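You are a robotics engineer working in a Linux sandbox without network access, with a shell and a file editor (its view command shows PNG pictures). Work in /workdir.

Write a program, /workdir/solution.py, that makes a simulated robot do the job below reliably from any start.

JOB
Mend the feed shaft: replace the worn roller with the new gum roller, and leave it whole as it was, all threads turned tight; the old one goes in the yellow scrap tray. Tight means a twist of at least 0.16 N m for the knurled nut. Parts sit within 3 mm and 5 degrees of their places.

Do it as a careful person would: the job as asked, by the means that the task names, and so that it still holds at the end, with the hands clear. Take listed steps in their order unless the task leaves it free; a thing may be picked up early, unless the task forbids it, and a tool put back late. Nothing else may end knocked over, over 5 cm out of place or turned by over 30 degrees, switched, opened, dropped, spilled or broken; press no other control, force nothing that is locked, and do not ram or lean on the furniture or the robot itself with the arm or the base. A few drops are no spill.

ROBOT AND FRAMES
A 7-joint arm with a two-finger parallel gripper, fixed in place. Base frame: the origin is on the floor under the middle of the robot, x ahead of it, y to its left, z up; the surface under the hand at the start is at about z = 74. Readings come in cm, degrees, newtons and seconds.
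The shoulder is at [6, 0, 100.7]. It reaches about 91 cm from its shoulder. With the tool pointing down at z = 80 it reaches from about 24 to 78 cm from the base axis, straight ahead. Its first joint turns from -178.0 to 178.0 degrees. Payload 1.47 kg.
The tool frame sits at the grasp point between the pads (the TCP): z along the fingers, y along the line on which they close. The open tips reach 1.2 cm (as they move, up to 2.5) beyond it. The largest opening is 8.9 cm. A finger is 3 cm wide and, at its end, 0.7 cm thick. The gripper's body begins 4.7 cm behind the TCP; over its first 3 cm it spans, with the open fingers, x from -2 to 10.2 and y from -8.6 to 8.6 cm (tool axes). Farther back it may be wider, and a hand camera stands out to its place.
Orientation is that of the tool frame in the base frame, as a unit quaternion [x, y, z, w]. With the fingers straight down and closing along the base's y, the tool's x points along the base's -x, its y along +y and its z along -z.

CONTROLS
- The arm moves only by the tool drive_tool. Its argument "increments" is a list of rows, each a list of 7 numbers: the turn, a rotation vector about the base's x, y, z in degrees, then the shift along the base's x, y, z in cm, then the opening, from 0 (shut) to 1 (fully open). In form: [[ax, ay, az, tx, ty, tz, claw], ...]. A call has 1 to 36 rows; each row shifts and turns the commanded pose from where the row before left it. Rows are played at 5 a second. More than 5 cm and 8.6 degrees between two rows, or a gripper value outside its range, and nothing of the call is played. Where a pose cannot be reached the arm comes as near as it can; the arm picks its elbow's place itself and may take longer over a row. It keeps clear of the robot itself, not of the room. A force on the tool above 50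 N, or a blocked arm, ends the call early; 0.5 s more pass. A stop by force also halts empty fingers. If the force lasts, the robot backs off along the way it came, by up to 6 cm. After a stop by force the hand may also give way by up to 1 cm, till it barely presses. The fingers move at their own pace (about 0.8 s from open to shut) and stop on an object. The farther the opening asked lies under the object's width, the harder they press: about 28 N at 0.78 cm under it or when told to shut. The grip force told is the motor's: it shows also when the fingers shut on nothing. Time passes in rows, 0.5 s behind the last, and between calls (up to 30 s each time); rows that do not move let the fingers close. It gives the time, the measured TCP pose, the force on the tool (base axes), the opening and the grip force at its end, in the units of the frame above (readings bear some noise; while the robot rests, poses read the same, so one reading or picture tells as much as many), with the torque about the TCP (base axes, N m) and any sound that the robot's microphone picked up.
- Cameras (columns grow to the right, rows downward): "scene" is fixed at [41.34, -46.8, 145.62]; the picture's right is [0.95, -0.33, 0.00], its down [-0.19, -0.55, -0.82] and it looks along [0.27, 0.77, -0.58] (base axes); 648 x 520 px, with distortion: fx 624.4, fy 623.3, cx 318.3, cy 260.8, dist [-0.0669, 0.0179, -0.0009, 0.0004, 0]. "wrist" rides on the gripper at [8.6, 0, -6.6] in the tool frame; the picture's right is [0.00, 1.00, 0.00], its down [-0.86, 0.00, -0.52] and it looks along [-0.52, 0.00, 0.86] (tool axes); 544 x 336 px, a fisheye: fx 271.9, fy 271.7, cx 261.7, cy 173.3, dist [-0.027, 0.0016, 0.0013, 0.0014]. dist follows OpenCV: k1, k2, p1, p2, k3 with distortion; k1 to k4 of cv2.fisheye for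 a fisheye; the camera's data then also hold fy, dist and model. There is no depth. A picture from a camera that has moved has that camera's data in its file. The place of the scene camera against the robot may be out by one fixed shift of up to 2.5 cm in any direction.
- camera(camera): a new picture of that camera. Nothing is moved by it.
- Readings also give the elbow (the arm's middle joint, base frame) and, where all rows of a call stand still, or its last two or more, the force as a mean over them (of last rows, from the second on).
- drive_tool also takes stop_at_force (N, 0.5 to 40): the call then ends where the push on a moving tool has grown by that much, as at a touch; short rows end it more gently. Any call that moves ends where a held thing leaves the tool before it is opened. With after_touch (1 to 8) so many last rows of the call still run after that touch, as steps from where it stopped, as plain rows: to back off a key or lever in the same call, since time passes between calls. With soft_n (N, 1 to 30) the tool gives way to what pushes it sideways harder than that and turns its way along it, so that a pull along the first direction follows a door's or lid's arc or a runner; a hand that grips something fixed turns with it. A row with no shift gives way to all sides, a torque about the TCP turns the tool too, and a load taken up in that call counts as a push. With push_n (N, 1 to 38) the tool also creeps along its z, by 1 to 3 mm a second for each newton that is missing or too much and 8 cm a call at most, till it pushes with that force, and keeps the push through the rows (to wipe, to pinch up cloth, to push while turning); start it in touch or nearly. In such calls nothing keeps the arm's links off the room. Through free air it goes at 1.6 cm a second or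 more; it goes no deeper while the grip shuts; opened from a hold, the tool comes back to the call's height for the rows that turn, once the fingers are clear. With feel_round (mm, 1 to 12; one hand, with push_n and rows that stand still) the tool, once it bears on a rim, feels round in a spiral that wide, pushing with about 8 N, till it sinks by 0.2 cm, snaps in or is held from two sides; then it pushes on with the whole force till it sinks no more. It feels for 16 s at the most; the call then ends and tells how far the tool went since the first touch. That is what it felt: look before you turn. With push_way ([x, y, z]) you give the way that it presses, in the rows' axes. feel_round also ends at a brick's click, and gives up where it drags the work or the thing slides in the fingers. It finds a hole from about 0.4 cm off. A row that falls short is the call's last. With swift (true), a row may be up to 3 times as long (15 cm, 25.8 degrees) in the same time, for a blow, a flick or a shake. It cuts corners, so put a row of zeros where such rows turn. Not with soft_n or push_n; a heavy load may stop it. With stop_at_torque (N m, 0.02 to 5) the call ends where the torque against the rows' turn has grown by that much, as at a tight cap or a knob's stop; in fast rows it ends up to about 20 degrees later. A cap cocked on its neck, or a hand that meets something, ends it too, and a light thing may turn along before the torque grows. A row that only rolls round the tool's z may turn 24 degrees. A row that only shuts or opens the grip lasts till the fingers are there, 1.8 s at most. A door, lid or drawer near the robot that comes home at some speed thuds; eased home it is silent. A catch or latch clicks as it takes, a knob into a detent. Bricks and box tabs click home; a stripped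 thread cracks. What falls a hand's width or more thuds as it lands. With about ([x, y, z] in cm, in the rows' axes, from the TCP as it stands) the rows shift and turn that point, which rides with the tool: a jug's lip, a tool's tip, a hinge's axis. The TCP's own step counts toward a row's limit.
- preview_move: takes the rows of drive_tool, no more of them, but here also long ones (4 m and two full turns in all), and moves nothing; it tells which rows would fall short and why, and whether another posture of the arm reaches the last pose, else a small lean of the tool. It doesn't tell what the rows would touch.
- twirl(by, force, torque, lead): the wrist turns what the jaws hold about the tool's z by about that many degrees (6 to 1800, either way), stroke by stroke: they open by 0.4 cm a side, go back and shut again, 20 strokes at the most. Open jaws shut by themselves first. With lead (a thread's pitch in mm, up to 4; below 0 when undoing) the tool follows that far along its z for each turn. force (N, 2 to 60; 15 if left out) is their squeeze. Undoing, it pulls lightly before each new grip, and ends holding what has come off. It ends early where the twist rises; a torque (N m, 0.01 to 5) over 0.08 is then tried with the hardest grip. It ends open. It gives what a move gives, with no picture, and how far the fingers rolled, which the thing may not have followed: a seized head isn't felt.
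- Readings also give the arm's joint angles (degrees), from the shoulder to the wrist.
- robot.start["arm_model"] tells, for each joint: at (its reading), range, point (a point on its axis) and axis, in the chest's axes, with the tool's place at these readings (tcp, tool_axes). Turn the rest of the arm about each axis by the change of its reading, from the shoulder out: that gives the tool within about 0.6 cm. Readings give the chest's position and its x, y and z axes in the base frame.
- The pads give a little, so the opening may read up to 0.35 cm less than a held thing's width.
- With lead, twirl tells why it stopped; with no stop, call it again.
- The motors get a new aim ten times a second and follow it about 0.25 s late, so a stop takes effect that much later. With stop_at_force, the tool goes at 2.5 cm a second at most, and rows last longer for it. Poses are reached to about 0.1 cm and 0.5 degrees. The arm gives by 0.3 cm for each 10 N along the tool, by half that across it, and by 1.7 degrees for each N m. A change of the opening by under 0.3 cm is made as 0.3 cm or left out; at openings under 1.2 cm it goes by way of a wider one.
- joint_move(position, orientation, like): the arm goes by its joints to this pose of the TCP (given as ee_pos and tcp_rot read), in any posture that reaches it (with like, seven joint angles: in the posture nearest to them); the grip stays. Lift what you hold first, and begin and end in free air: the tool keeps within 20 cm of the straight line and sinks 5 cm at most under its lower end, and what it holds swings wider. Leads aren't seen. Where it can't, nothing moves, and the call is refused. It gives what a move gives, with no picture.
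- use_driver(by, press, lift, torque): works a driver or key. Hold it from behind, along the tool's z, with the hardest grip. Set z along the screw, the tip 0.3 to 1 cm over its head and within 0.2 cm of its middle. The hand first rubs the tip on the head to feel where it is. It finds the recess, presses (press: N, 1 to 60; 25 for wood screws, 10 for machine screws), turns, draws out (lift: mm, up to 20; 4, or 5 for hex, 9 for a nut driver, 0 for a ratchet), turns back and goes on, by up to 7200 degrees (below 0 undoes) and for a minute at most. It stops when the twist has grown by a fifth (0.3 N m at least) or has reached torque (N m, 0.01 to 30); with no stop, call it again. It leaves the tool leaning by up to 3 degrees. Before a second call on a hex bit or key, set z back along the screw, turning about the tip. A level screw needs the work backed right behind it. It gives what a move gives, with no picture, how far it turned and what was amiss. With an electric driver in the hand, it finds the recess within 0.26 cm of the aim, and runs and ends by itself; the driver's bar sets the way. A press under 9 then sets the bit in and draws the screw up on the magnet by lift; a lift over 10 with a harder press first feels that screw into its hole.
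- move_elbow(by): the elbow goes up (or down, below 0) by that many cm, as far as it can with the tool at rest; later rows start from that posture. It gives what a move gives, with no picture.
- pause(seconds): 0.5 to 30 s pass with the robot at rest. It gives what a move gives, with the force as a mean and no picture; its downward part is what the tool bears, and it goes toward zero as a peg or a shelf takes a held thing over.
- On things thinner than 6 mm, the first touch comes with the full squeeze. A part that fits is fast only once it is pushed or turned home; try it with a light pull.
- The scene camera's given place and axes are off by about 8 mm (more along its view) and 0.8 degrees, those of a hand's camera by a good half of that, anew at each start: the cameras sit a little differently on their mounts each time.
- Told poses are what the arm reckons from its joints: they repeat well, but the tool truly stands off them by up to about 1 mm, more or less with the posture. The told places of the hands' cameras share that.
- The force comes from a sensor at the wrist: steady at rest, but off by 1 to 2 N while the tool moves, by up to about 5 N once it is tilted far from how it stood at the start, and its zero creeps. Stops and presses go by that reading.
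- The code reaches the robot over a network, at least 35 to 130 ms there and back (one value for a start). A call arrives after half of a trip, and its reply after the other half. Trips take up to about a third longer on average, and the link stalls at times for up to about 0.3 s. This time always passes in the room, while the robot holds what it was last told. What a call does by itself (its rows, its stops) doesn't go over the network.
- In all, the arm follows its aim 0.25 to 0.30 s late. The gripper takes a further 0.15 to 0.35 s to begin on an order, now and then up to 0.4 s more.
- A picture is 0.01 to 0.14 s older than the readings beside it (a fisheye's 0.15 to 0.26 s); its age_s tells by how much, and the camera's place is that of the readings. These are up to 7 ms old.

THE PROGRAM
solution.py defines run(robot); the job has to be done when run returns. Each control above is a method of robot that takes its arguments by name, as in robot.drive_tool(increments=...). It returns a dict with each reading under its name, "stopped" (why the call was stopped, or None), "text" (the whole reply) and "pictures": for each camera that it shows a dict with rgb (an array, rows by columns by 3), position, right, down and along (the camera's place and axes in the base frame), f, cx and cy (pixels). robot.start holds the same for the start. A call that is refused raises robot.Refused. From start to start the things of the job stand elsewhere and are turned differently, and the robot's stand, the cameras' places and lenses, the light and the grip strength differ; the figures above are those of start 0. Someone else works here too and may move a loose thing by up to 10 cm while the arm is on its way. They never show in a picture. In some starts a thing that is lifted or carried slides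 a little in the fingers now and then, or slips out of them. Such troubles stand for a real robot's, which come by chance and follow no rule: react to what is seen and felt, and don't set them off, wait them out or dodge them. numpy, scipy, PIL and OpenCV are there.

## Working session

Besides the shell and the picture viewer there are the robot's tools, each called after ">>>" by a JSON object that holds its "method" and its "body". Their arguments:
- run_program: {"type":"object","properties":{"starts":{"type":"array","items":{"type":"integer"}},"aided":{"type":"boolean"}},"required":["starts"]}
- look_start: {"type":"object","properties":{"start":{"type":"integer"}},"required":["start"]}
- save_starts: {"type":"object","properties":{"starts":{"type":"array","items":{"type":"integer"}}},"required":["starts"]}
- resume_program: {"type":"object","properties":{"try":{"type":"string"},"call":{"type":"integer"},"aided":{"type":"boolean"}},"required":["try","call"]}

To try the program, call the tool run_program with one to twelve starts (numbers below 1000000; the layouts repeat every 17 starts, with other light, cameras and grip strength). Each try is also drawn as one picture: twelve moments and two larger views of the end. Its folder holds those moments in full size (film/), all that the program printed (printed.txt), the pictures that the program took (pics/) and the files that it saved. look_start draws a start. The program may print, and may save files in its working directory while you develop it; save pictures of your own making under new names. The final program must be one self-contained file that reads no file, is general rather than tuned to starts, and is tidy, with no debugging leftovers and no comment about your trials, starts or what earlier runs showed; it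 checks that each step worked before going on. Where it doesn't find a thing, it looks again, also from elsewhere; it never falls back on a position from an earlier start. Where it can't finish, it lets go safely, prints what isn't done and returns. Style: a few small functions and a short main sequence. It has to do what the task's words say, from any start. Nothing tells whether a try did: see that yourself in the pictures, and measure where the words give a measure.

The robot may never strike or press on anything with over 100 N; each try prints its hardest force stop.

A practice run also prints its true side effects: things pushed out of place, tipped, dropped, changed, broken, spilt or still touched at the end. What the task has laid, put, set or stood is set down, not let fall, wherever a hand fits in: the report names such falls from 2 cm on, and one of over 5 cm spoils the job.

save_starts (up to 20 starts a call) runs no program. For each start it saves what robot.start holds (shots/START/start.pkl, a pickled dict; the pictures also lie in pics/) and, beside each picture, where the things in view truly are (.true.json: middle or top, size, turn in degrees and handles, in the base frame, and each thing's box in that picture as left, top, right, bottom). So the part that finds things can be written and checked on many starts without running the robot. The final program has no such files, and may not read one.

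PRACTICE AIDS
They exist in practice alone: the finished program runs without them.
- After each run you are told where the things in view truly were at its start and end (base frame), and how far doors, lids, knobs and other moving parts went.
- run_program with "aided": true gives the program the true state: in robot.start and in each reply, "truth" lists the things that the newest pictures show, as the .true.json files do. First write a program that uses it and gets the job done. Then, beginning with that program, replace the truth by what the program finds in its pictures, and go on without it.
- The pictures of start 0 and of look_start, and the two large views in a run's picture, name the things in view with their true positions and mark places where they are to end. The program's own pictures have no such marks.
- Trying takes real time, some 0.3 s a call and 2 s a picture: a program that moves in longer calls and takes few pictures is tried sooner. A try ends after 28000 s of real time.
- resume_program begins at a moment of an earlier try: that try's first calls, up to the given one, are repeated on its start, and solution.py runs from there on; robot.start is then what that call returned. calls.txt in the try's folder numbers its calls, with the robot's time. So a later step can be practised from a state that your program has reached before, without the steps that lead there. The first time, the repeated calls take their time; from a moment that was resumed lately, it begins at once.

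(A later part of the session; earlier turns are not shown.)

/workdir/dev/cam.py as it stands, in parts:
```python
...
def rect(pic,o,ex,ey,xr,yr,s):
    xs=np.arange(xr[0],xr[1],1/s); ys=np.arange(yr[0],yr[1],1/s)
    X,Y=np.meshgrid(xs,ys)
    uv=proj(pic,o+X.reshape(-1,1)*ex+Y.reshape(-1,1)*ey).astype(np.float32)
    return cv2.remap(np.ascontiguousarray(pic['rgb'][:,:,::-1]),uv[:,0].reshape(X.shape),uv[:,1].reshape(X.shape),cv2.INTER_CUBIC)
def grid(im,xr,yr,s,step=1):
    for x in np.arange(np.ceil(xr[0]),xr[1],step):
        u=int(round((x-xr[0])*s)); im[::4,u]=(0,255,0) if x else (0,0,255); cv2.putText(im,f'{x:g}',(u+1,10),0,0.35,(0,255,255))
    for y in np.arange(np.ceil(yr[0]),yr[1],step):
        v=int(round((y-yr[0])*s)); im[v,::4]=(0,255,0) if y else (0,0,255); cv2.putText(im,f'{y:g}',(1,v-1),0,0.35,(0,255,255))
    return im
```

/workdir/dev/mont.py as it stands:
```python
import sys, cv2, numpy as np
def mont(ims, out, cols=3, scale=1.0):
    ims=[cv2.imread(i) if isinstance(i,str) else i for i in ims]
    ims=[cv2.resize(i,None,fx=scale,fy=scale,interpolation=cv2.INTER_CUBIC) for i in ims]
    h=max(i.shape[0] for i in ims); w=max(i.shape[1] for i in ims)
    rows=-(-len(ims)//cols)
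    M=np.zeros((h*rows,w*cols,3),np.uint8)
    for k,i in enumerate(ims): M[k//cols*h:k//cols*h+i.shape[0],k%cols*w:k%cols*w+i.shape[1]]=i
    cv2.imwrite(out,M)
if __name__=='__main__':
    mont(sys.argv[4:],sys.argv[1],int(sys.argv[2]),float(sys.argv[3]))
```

View /workdir/pics/m1.png

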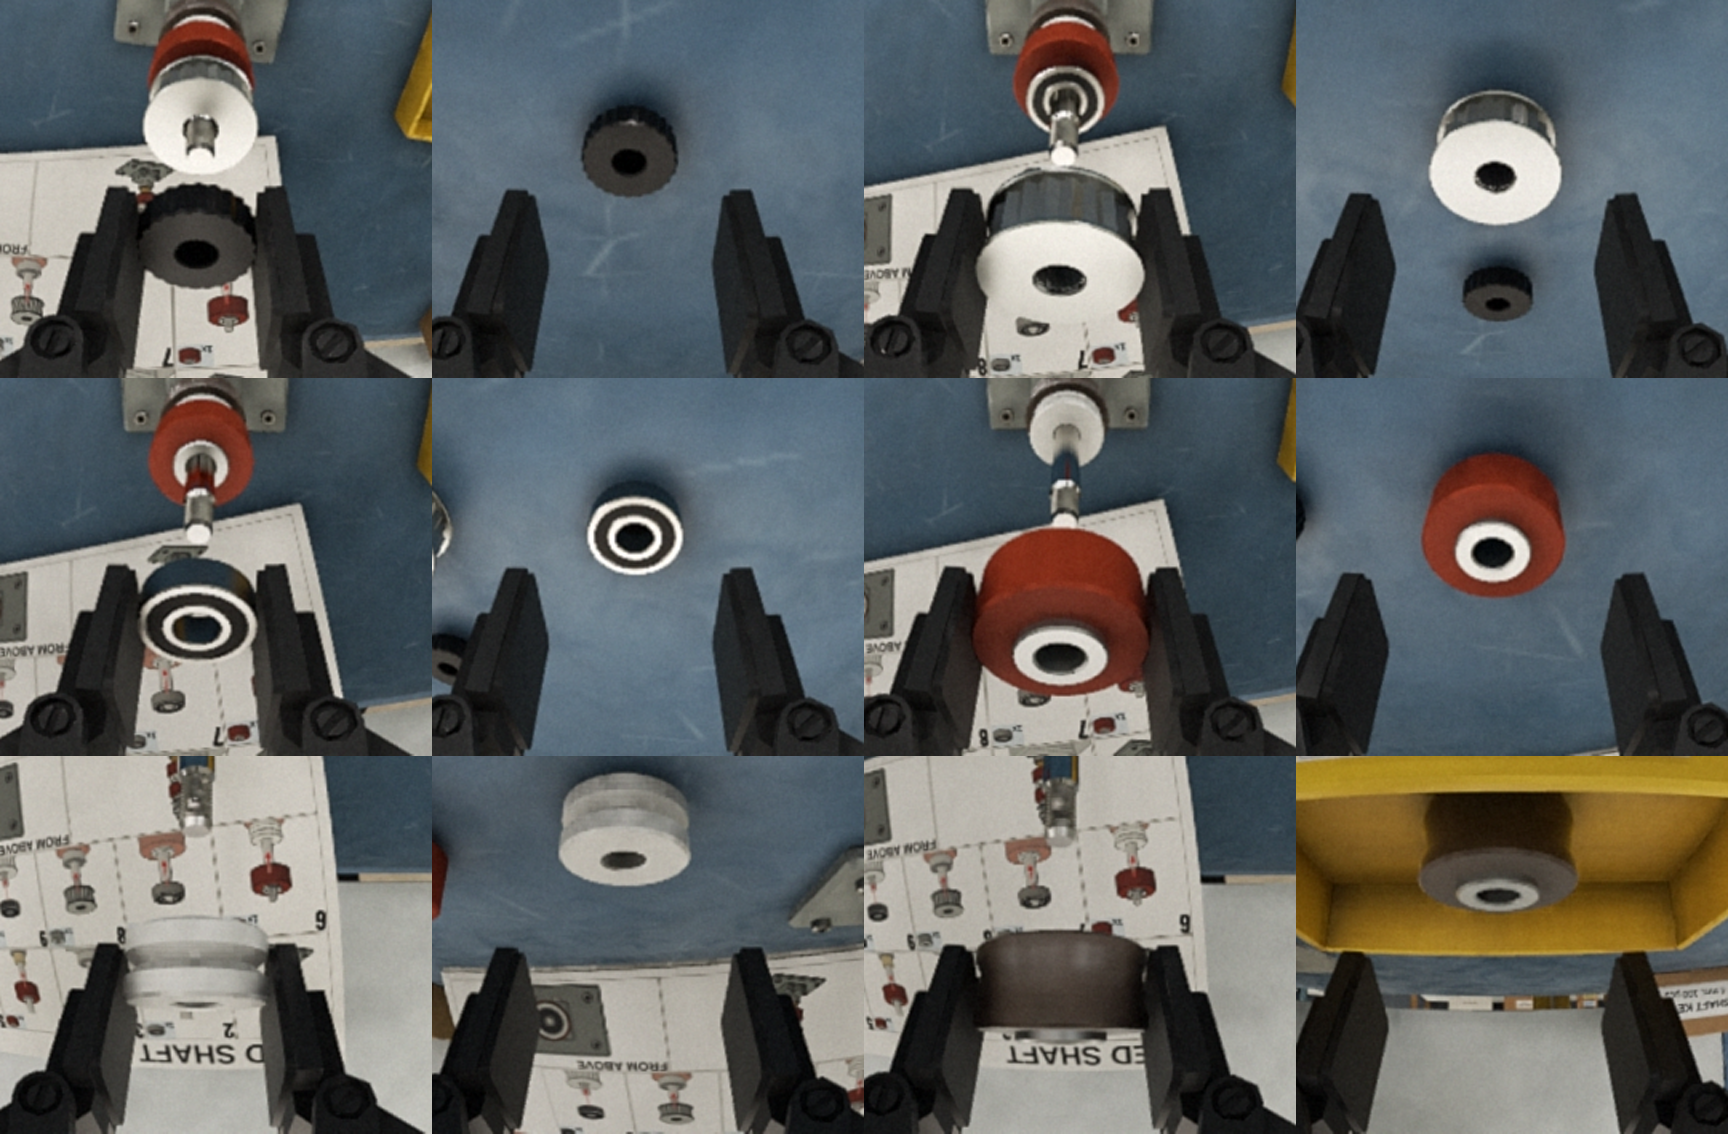

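View /workdir/pics/m2.png

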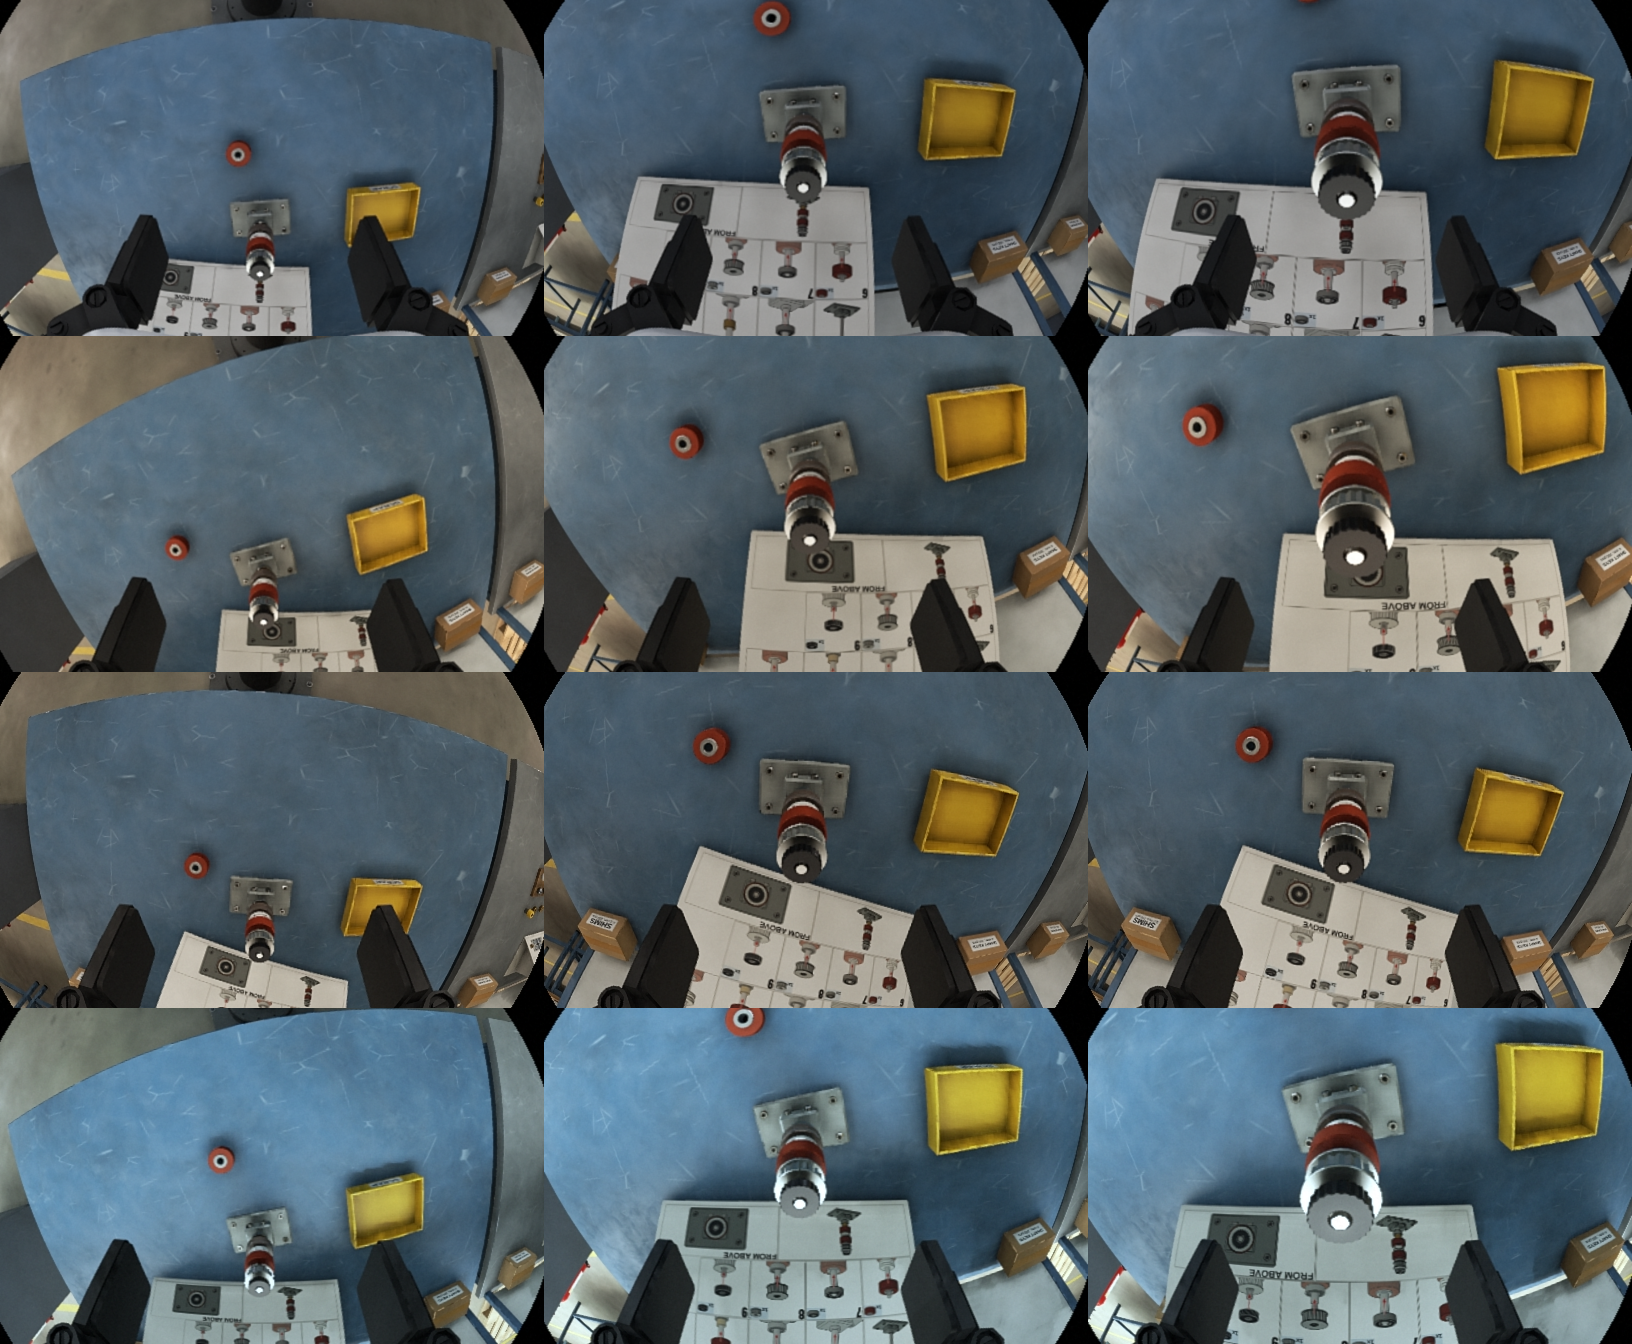

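```bash
cd /workdir; cat > dev/radii.py <<'E'
import pickle, numpy as np, sys, cv2
sys.path.insert(0,'dev')
from mont import mont
from cam import *
L={e['name']:e for e in pickle.load(open('runs/005_start0/log.pkl','rb'))}
ims=[]
import matplotlib
E
python3 -c "import matplotlib; print(matplotlib.__version__)"; cat > dev/radii.py <<'E'
import pickle, numpy as np, sys, cv2
sys.path.insert(0,'dev')
from mont import mont
from cam import *
L={e['name']:e for e in pickle.load(open('runs/005_start0/log.pkl','rb'))}
ims=[]
for n,xy,H in (('nut',(62,-12),1.4),('timing',(54,-12),2.0),('bearing',(54,-2.9),1.1),('gum',(62,-3),2.8),('groove',(60,6),1.8)):
    pic=L[n+'_tab']['pic']
    im=rect(pic,np.array([*xy,74+H]),np.array([0,1.,0]),np.array([1.,0,0]),(-3.2,3.2),(-3.2,3.2),50)
    ims.append(grid(im,(-3.2,3.2),(-3.2,3.2),50))
for n,z in (('timing',91.2),('bearing',89.2),('gum',88.1),('groove',85.3),('worn',83.5)):
    pic=L[n+'_above']['pic']
    im=rect(pic,np.array([66,20,z]),np.array([0,1.,0]),np.array([1.,0,0]),(-3.2,3.2),(-3.2,3.2),50)
    ims.append(grid(im,(-3.2,3.2),(-3.2,3.2),50))
for s in (3,4,6,12,13):
    e=pickle.load(open(f'runs/009_start{s}/log.pkl','rb'))[2]
    S=[t for t in e['truth'] if t['name']=='knurled nut'][0]['centre']
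    im=rect(e['pic'],np.array([S[0],S[1],92.7]),np.array([0,1.,0]),np.array([1.,0,0]),(-3.2,3.2),(-3.2,3.2),50)
    ims.append(grid(im,(-3.2,3.2),(-3.2,3.2),50))
mont(ims,'pics/m1.png',5,1.0)
E
python3 dev/radii.py; grep -n "twirl\|nut" runs/008_start0/printed.txt | cut -c1-420 | tail -12; sed -n '/^def run/,$p' runs/008_start0/solution.py
```

```text
109:--- nut (0.3, 0)
115:   TRUTH nut_on [66.3, 20.0, 93.6] tilt 1
118:--- nut (0, -0.2)
124:   TRUTH nut_on [66.0, 20.0, 92.9] tilt 0
127:--- nut (0.12, 0)
133:   TRUTH nut_on [66.2, 19.8, 93.6] tilt 0
136:--- nut (0, 0)
142:   TRUTH nut_on [66.0, 20.0, 92.9] tilt 0
143:twirl|543.9 p[66.02, 19.95, 94.73] e[0.02, -0.02, 0.06] [0.4, 0.5, -180.0] F[-0.05, -0.24, 0.33] T[0.01, -0.04, 0.01] w4.76 ff0.0  {'fingers rolled': 360.0, 'strokes': 3}
148:twirl|611.2 p[65.99, 19.96, 94.35] e[-0.01, -0.01, -0.32] [0.3, -0.9, 39.4] F[-0.81, -0.1, 0.38] T[0.02, -0.11, 0.01] w4.76 ff0.2  {'fingers rolled': 1040.0, 'strokes': 7}
153:twirl|664.2 p[65.96, 19.96, 94.11] e[-0.04, -0.01, -0.56] [-0.5, -1.2, 39.5] F[-0.51, -0.45, 0.09] T[0.07, -0.07, 0.01] w4.76 ff0.1  {'fingers rolled': 720.0, 'strokes': 5}
158:twirl|688.0 p[65.93, 19.97, 94.12] e[-0.07, 0.0, -0.55] [1.6, 0.2, -174.1] F[-0.91, -0.74, 0.42] T[0.1, -0.13, 0.01] w4.76 ff0.0 the twist at the wrist rose to the torque ask {'fingers rolled': 21.0, 'strokes': 2}
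def run(robot):
    a = Arm(robot); a.claw = 0.7
    for n in ('new', 'groove', 'gum', 'bearing', 'timing'):
        print('-----', n)
        pick(a, n)
        a.go(*pose(n, S + [0.1, 0.05], 93.2), still=1)
        to(a, n, 92.3, step=0.12, stop_at_force=5, tag='tip')
        to(a, n, max(90, PARTS[n][2] + 0.4), step=0.25, soft_n=1.5, stop_at_force=15, tag='soft')
        to(a, n, PARTS[n][2] - 0.5, step=0.5, soft_n=1.5, stop_at_force=8, tag='soft')
        a.grip((PARTS[n][0] + 1.6) / 8.9); a.pic(n + '_seated', show=PARTS[n][6])
        to(a, n, 95)
    n = 'nut'
    pick(a, n)
    for off in ((0.3, 0), (0, -0.2), (0.12, 0), (0, 0)):
        print('--- nut', off)
        a.go(*pose(n, S + off, 93.3), still=1)
        to(a, n, 92.0, step=0.08, stop_at_force=4, tag='tip')
        to(a, n, a.cp[2] - pose(n, S, 0)[0][2] - 0.2, step=0.1, still=3, tag='press')
        a.pic('nut_on', show='knurled nut')
        if off != (0, 0): to(a, n, 93.4, tag='up')
    for by in (360, 1800, 720, 720):
        r = a.note('twirl', robot.twirl(by=by, lead=1.5, force=25, torque=0.25)); print(r['text'].split('chest axes')[1][52:])
        a.pic('tw', show='knurled nut')
        if r['stopped']: break
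    a.save()Traceback (most recent call last):
  File "<string>", line 1, in <module>
    import matplotlib; print(matplotlib.__version__)
    ^^^^^^^^^^^^^^^^^
ModuleNotFoundError: No module named 'matplotlib'
```

View /workdir/pics/m1.png

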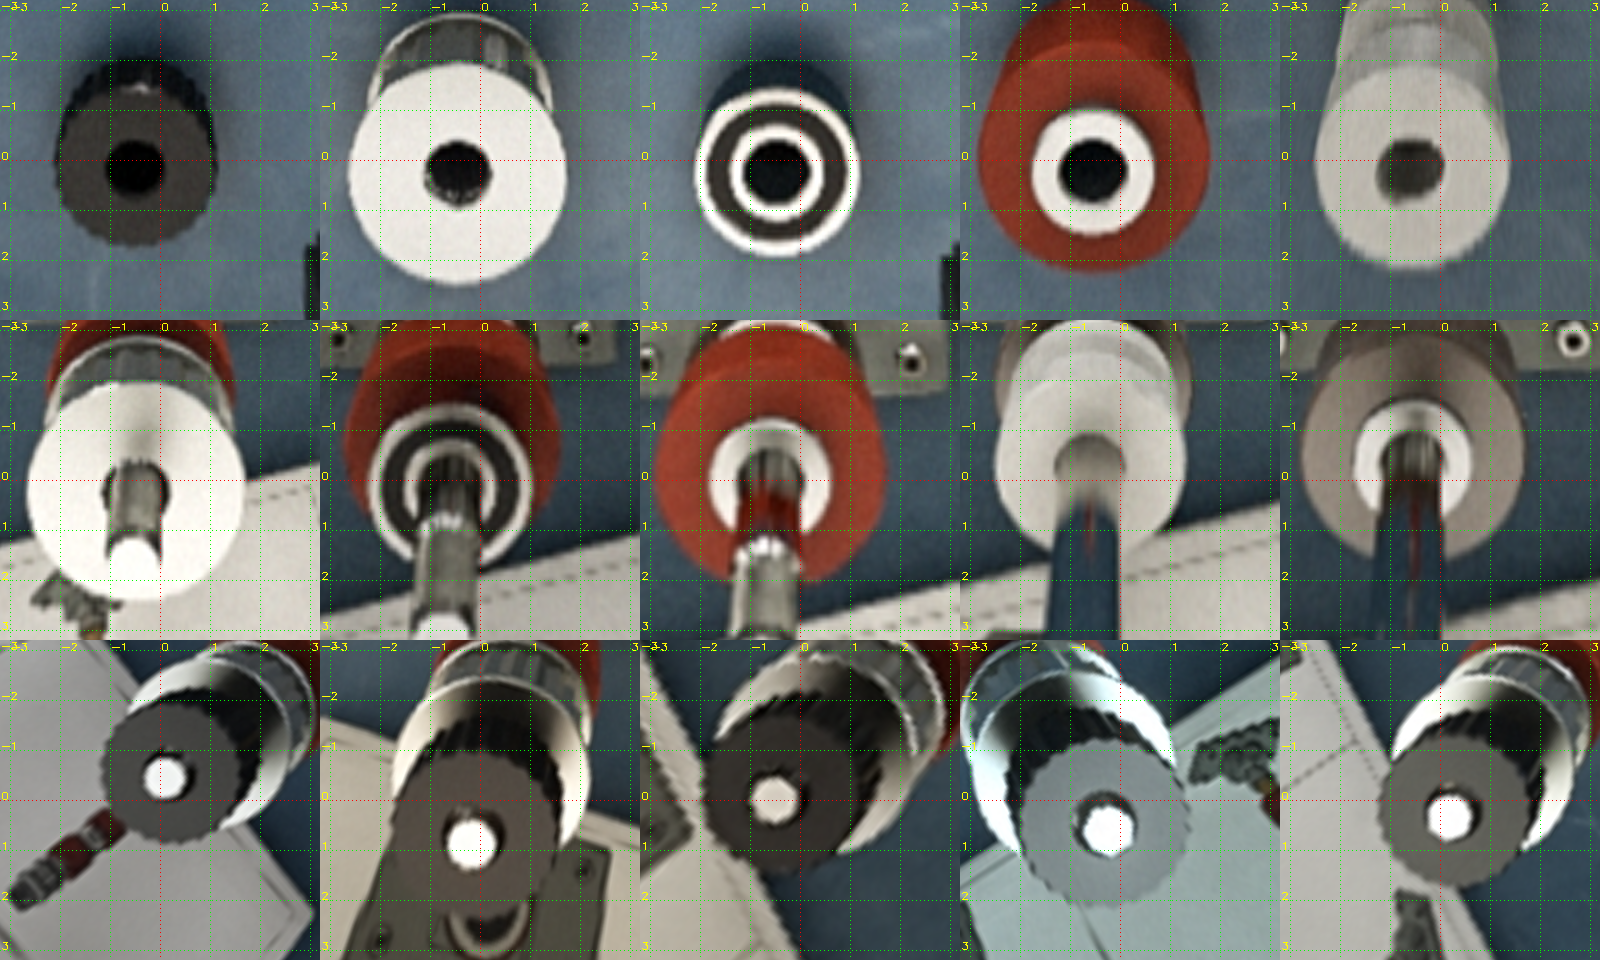

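```bash
cd /workdir; cat > dev/vis.py <<'E'
import cv2
import numpy as np
TABLE = 74.0

def project(pic, points):
    axes = np.c_[pic['right'], pic['down'], pic['along']]
    x, y, z = np.moveaxis((points - pic['position']) @ axes, -1, 0)
    k = pic['dist']
    if pic['model'] == 'fisheye':
        r = np.hypot(x, y) + 1e-9
        t = np.arctan2(r, z)
        u, v = np.array([x, y]) / r * t * np.polyval([*k[3::-1], 1], t * t)
    else:
        x, y = np.clip(np.array([x, y]) / np.maximum(z, 1e-3), -1, 1)
        r2 = x * x + y * y
        u, v = np.array([x, y]) * np.polyval([k[4], k[1], k[0], 1], r2)
    return np.float32(pic['f'] * u + pic['cx']), np.float32(pic['fy'] * v + pic['cy'])

def colours(pic, points):
    rgb = cv2.remap(np.float32(pic['rgb']), *project(pic, points), cv2.INTER_CUBIC)
    return np.maximum(rgb, 0) + 8

def grid(centre, half, step):
    ticks = np.arange(-round(half / step), round(half / step) + 1) * step
    x, y = np.meshgrid(ticks, ticks, indexing='ij')
    return np.dstack([x, y, 0 * x]) + centre

def is_red(rgb):
    return (rgb[..., 0] > 1.6 * rgb[..., 1]) & (rgb[..., 0] > 1.6 * rgb[..., 2])

def is_yellow(rgb):
    r, g, b = np.moveaxis(rgb, -1, 0)
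    return (g > 1.75 * b) & (r > 0.85 * g) & (r < 1.6 * g)

def blueness(rgb):
    return np.log(rgb[..., 2] / rgb[..., 0])

def ring_scores(pic, rings, centre, span, step):
    total = 0
    for radius, dz in rings:
        kernel = grid([0, 0, 0], radius + 3 * step, step)
        offset = kernel[..., 0] + 1j * kernel[..., 1]
        band = np.exp(-0.5 * ((abs(offset) - radius) / step) ** 2)
        radial = band / band.sum() * np.exp(2j * np.angle(offset))
        margin = len(kernel) // 2
        view = np.sqrt(colours(pic, grid(centre + [0, 0, dz], (round(span / step) + margin) * step, step)))
        view = cv2.GaussianBlur(view, (0, 0), max(0.05 / step, 0.7))
        gx, gy = np.gradient(view, step, axis=(0, 1))
        edges = ((gx + 1j * gy) ** 2).sum(axis=2)
        size = 2 * round(0.12 / step) + 1
        edges = edges / (cv2.dilate(np.float32(abs(edges)), np.ones((size, size))) + FLOOR)
        score = sum(cv2.filter2D(np.float32(f(edges)), -1, np.float32(f(radial))) for f in (np.real, np.imag))
        total = total + score[margin:-margin, margin:-margin]
    return grid(centre, span, step), total / len(rings)
FLOOR = 30

def find_face(pic, rings, centre, span):
    for span, step in ((span, 0.1), (0.3, 0.025)):
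        places, score = ring_scores(pic, rings, np.array(centre, float), span, step)
        centre = places.reshape(-1, 3)[score.argmax()]
    return centre, float(score.max())

def stack_scores(pic):
    places = grid([55, 0, TABLE], 70, 0.5)
    toward = (pic['position'] - places) * [1, 1, 0]
    toward /= np.linalg.norm(toward, axis=2, keepdims=True) + 1e-9
    across = np.cross(toward, [0, 0, 1])
    def at(front, side, height):
        return colours(pic, places + front * toward + side * across + [0, 0, height])
    bright = np.median(pic['rgb'])
    red = np.mean([is_red(at(np.sqrt(2.3 ** 2 - s * s), s, h)) for s in (-1.6, 0, 1.6) for h in (12.2, 13.2)], axis=0)
    dark = np.mean([at(np.sqrt(1.6 ** 2 - s * s), s, 18).max(axis=2) < 0.6 * bright for s in (-0.8, 0, 0.8)], axis=0)
    brown = np.mean([~is_red(c) & (blueness(c) < 0) for c in (at(2.1, s, 7.8) for s in (-0.8, 0.8))], axis=0)
    clear = np.mean([~is_red(at(0, s, 12.7)) for s in (-3.2, 3.2)], axis=0)
    return places, cv2.blur(np.float32(red * clear * (1 + dark) * (1 + brown) / 4), (3, 3))

RINGS = dict(nut=[(0.53, 0), (1.56, 0)], timing=[(0.62, 0), (2.12, 0)], bearing=[(0.62, 0), (0.93, 0), (1.38, 0), (1.62, 0)],
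             gum=[(0.62, 0), (1.17, 0), (2.28, -0.2)], groove=[(0.62, 0), (1.87, 0)], tip=[(0.42, 0), (1.56, -0.2)])
RINGS['worn'] = RINGS['gum']
E
cat > dev/t1.py <<'E'
import pickle, json, sys, time
sys.path.insert(0,'dev')
from vis import *
np.set_printoptions(precision=2,suppress=True)
def peaks(pl,sc,n=3):
    sc=sc.copy(); out=[]
    for _ in range(n):
        p=pl.reshape(-1,3)[sc.argmax()]; out.append((p[:2],round(float(sc.max()),2))); sc[np.linalg.norm(pl-p,axis=2)<7]=0
    return out
for s in range(17):
    d=pickle.load(open(f'shots/{s}/start.pkl','rb'))
    S=[t for c in ('scene','wrist') for t in json.load(open(f'shots/{s}/pics/000_{c}.true.json'))['things'] if t['name']=='knurled nut'][0]['centre'][:2]
    print(s,*[[( (p-S).round(1).tolist(),v) for p,v in peaks(*stack_scores(d['pictures'][c]),2)] for c in ('scene','wrist')])
L={e['name']:e for e in pickle.load(open('runs/005_start0/log.pkl','rb'))}
for n,xy,H in (('nut',(62,-12),1.4),('timing',(54,-12),2.0),('bearing',(54,-2.9),1.1),('gum',(62,-3),2.8),('groove',(60,6),1.8)):
    t=time.time(); row=[]
    for m in ('nut','timing','bearing','gum','groove'):
        c,sc=find_face(L[n+'_tab']['pic'],RINGS[m],[*xy,74+dict(nut=1.4,timing=2,bearing=1.1,gum=2.8,groove=1.8)[m]],2.5); row.append(round(sc,2))
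        if m==n: e=c[:2]-xy
    print(n,e,row,round(time.time()-t,2))
for s in (3,4,5,6,9,12,13,14,15,16):
    Lg=pickle.load(open(f'runs/009_start{s}/log.pkl','rb'))
    S=[t for t in Lg[2]['truth'] if t['name']=='knurled nut'][0]['centre'][:2]
    print(s,[((c[:2]-S).round(2).tolist(),round(sc,2)) for e in Lg[:4] for c,sc in [find_face(e['pic'],RINGS['tip'],[*S,92.9],6)]], [((p-S).round(1).tolist(),v) for p,v in peaks(*stack_scores(Lg[0]['pic']),2)])
E
python3 dev/t1.py
```

```text
0 [([-0.5, 1.0], 0.96), ([37.5, -10.0], 0.24)] [([0.5, 0.0], 0.75), ([46.5, -18.5], 0.54)]
1 [([2.0, -1.5], 0.88), ([29.0, -65.5], 0.33)] [([0.0, 0.0], 0.85), ([44.0, 3.0], 0.41)]
2 [([-1.5, 2.0], 0.9), ([28.5, -63.0], 0.37)] [([47.5, -3.0], 0.24), ([27.0, 25.5], 0.16)]
3 [([0.4, -0.8], 0.9), ([16.9, -12.3], 0.23)] [([-0.6, -0.3], 0.84), ([-15.1, 8.7], 0.14)]
4 [([-0.5, -4.0], 0.93), ([29.5, -21.5], 0.25)] [([2.0, 0.5], 0.88), ([32.5, 21.5], 0.26)]
5 [([-0.5, -1.0], 0.96), ([52.0, 5.5], 0.26)] [([-18.0, -9.0], 0.15), ([22.5, 8.5], 0.12)]
6 [([0.8, -7.4], 0.96), ([34.8, -16.4], 0.23)] [([0.8, -2.4], 0.91), ([33.3, -10.9], 0.2)]
7 [([0.8, -2.4], 0.8), ([13.8, 7.1], 0.21)] [([-0.2, -0.4], 0.79), ([24.8, -11.9], 0.18)]
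8 [([-0.5, 0.0], 0.74), ([20.0, -57.0], 0.26)] [([0.0, 0.0], 0.67), ([-1.5, -7.0], 0.2)]
9 [([0.8, -2.4], 0.8), ([17.3, 15.6], 0.31)] [([-0.2, 0.1], 0.68), ([25.3, -13.9], 0.17)]
10 [([2.0, -1.5], 0.97), ([42.0, -39.5], 0.31)] [([0.0, -0.5], 0.69), ([35.5, -19.0], 0.26)]
11 [([3.0, -1.0], 0.83), ([-3.5, -9.0], 0.19)] [([-0.5, 0.5], 0.14), ([-11.0, -10.0], 0.13)]
12 [([2.2, -2.1], 1.0), ([12.2, 20.4], 0.37)] [([0.2, -0.1], 0.59), ([-12.8, -15.6], 0.12)]
13 [([-1.2, 1.5], 0.9), ([24.3, -10.5], 0.29)] [([0.3, 0.0], 0.68), ([26.8, -11.5], 0.17)]
14 [([2.0, -6.5], 0.9), ([30.0, 6.0], 0.27)] [([-1.0, -1.5], 0.75), ([42.0, -9.5], 0.27)]
15 [([0.0, -1.0], 0.95), ([31.0, -11.0], 0.24)] [([-1.0, 0.0], 0.7), ([-21.5, -4.0], 0.23)]
16 [([-0.5, -2.5], 0.78), ([-5.0, -9.0], 0.19)] [([-0.5, 0.0], 0.63), ([37.5, -27.5], 0.19)]
nut [ 0.15 -0.53] [0.53, 0.22, 0.26, 0.16, 0.23] 0.23
timing [ 0.27 -0.45] [0.22, 0.53, 0.13, 0.27, 0.32] 0.21
bearing [ 0.25 -0.48] [0.41, 0.41, 0.71, 0.41, 0.4] 0.21
gum [ 0.2  -0.55] [0.33, 0.37, 0.28, 0.52, 0.29] 0.21
groove [ 0.23 -0.62] [0.22, 0.33, 0.17, 0.15, 0.45] 0.21
3 [([-1.1, 0.62], 0.52), ([-0.62, 0.23], 0.44), ([-0.55, 0.23], 0.34), ([-5.98, -3.7], 0.25)] [([-0.6, 0.2], 0.53), ([16.9, -10.3], 0.39)]
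4 [([1.05, -0.3], 0.46), ([0.9, -0.1], 0.39), ([0.67, -0.08], 0.28), ([1.2, -0.28], 0.28)] [([1.5, -0.5], 0.69), ([-10.5, -11.5], 0.17)]
5 [([0.38, 0.68], 0.49), ([0.33, 0.8], 0.5), ([0.05, 0.7], 0.5), ([0.07, 0.62], 0.51)] [([1.0, 0.5], 0.63), ([22.5, 8.0], 0.39)]
6 [([0.15, -0.55], 0.56), ([-0.1, -0.5], 0.46), ([-0.12, -0.4], 0.51), ([-0.02, -0.48], 0.46)] [([0.3, -0.9], 0.74), ([-14.2, -1.4], 0.18)]
9 [([0.38, 0.32], 0.62), ([0.4, 0.35], 0.61), ([0.48, 0.3], 0.54), ([0.48, 0.3], 0.5)] [([0.8, 0.1], 0.57), ([-13.2, 6.6], 0.16)]
12 [([0.42, -0.32], 0.5), ([0.32, -0.4], 0.38), ([0.38, -0.38], 0.28), ([0.75, -0.1], 0.24)] [([0.7, -0.1], 0.37), ([-10.3, -14.1], 0.14)]
13 [([0.1, 0.38], 0.57), ([0.2, 0.27], 0.55), ([0.2, 0.27], 0.53), ([0.18, 0.32], 0.45)] [([0.3, 0.0], 0.55), ([-15.2, -1.5], 0.13)]
14 [([-1.3, -0.23], 0.5), ([-0.77, -0.15], 0.41), ([-0.8, -0.15], 0.26), ([1.2, -5.38], 0.21)] [([-0.5, -0.5], 0.56), ([-10.5, -12.0], 0.16)]
15 [([-1.17, -0.67], 0.51), ([-0.9, -0.57], 0.39), ([-1.15, -0.55], 0.24), ([5.35, 1.8], 0.23)] [([-0.5, -0.5], 0.51), ([13.0, 6.0], 0.19)]
16 [([-0.6, -0.1], 0.59), ([-0.45, -0.05], 0.55), ([-0.38, -0.02], 0.54), ([-0.18, 0.08], 0.53)] [([-0.5, 0.0], 0.6), ([21.5, 4.0], 0.31)]
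```

```bash
cd /workdir; cat > dev/t2.py <<'E'
import pickle, json, sys, time
sys.path.insert(0,'dev')
from vis import *
import vis
from mont import mont
np.set_printoptions(precision=2,suppress=True,linewidth=200)
ims=[]
for s in (3,4,5,6,9,12,13,14,15,16):
    Lg=pickle.load(open(f'runs/009_start{s}/log.pkl','rb'))
    S=[t for t in Lg[2]['truth'] if t['name']=='knurled nut'][0]['centre'][:2]
    e=Lg[2]
    row=[]
    for r in (0.34,0.38,0.42,0.46,0.5,0.54):
        c,sc=find_face(e['pic'],[(r,0)],[*S,92.9],1.3); row.append((round(sc,2)))
    c,sc=find_face(e['pic'],[(0.42,0)],[*S,92.9],1.3)
    row2=[round(find_face(e['pic'],[(r,-0.2)],c,0.2)[1],2) for r in (1.44,1.48,1.52,1.56,1.6,1.64)]
    c2,_=find_face(e['pic'],[(1.56,-0.2)],c,0.2)
    print(s,(c[:2]-S),row,row2,(c2-c)[:2])
    v=colours(e['pic'],grid(c,2,0.0125)).clip(0,255).astype(np.uint8)[:,:,::-1].copy()
    cv2.circle(v,(160,160),int(0.42/0.0125),(0,0,255)); ims.append(v)
mont(ims,'pics/m1.png',5,1.0)
L={e['name']:e for e in pickle.load(open('runs/005_start0/log.pkl','rb'))}
for n,xy,H in (('nut',(62,-12),1.4),('timing',(54,-12),2.0),('bearing',(54,-2.9),1.1),('gum',(62,-3),2.8),('groove',(60,6),1.8)):
    c,sc=find_face(L[n+'_tab']['pic'],RINGS[n],[*xy,74+H],2.5)
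    for r,dz in RINGS[n]:
        print(n,r,[round(find_face(L[n+'_tab']['pic'],[(r+d,dz)],c,0.1)[1],2) for d in (-.12,-.08,-.04,0,.04,.08,.12)], (find_face(L[n+'_tab']['pic'],[(r,dz)],c,0.1)[0]-c)[:2])
E
python3 dev/t2.py
```

```text
3 [-0.52  0.2 ] [0.44, 0.67, 0.62, 0.37, 0.3, 0.25] [0.42, 0.37, 0.32, 0.28, 0.24, 0.21] [-0.15  0.18]
4 [ 0.73 -0.1 ] [0.28, 0.32, 0.44, 0.67, 0.63, 0.37] [0.17, 0.18, 0.19, 0.21, 0.25, 0.29] [-0.17 -0.12]
5 [0.07 0.7 ] [0.33, 0.45, 0.66, 0.61, 0.38, 0.3] [0.25, 0.32, 0.37, 0.37, 0.29, 0.26] [-0.07  0.  ]
6 [-0.12 -0.42] [0.36, 0.43, 0.66, 0.74, 0.55, 0.34] [0.2, 0.22, 0.29, 0.37, 0.35, 0.28] [0.   0.02]
9 [0.48 0.3 ] [0.33, 0.43, 0.65, 0.58, 0.35, 0.33] [0.24, 0.35, 0.47, 0.43, 0.3, 0.26] [-0.02  0.  ]
12 [ 0.42 -0.35] [0.29, 0.31, 0.41, 0.64, 0.55, 0.36] [0.19, 0.21, 0.22, 0.23, 0.24, 0.3] [-0.08 -0.05]
13 [0.2  0.27] [0.33, 0.47, 0.7, 0.59, 0.35, 0.33] [0.3, 0.43, 0.47, 0.37, 0.32, 0.29] [-0.02  0.02]
14 [-0.77 -0.15] [0.52, 0.68, 0.46, 0.3, 0.28, 0.24] [0.31, 0.27, 0.25, 0.24, 0.22, 0.22] [-0.18  0.1 ]
15 [-1.15 -0.53] [0.58, 0.66, 0.42, 0.32, 0.26, 0.21] [0.29, 0.26, 0.25, 0.25, 0.23, 0.22] [-0.12  0.23]
16 [-0.38 -0.02] [0.34, 0.42, 0.66, 0.62, 0.38, 0.33] [0.27, 0.33, 0.46, 0.43, 0.35, 0.31] [-0.02 -0.02]
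nut 0.53 [0.35, 0.42, 0.5, 0.67, 0.71, 0.58, 0.39] [0. 0.]
nut 1.56 [0.24, 0.28, 0.32, 0.41, 0.47, 0.5, 0.42] [0.02 0.  ]
timing 0.62 [0.43, 0.44, 0.5, 0.68, 0.69, 0.5, 0.34] [0. 0.]
timing 2.12 [0.27, 0.29, 0.34, 0.43, 0.66, 0.71, 0.49] [0.08 0.  ]
bearing 0.62 [0.36, 0.42, 0.56, 0.78, 0.75, 0.51, 0.47] [-0.02  0.  ]
bearing 0.93 [0.58, 0.49, 0.46, 0.71, 0.8, 0.58, 0.4] [0. 0.]
bearing 1.38 [0.41, 0.45, 0.65, 0.81, 0.66, 0.45, 0.56] [-0.02  0.  ]
bearing 1.62 [0.56, 0.59, 0.5, 0.55, 0.75, 0.66, 0.45] [0.02 0.  ]
gum 0.62 [0.37, 0.42, 0.55, 0.75, 0.71, 0.53, 0.4] [0.02 0.  ]
gum 1.17 [0.3, 0.32, 0.36, 0.47, 0.7, 0.78, 0.61] [0.12 0.  ]
gum 2.28 [0.31, 0.35, 0.38, 0.43, 0.54, 0.66, 0.56] [-0.05 -0.05]
groove 0.62 [0.45, 0.52, 0.58, 0.61, 0.58, 0.51, 0.43] [-0.08  0.05]
groove 1.87 [0.29, 0.32, 0.37, 0.43, 0.46, 0.54, 0.59] [0.08 0.05]
```

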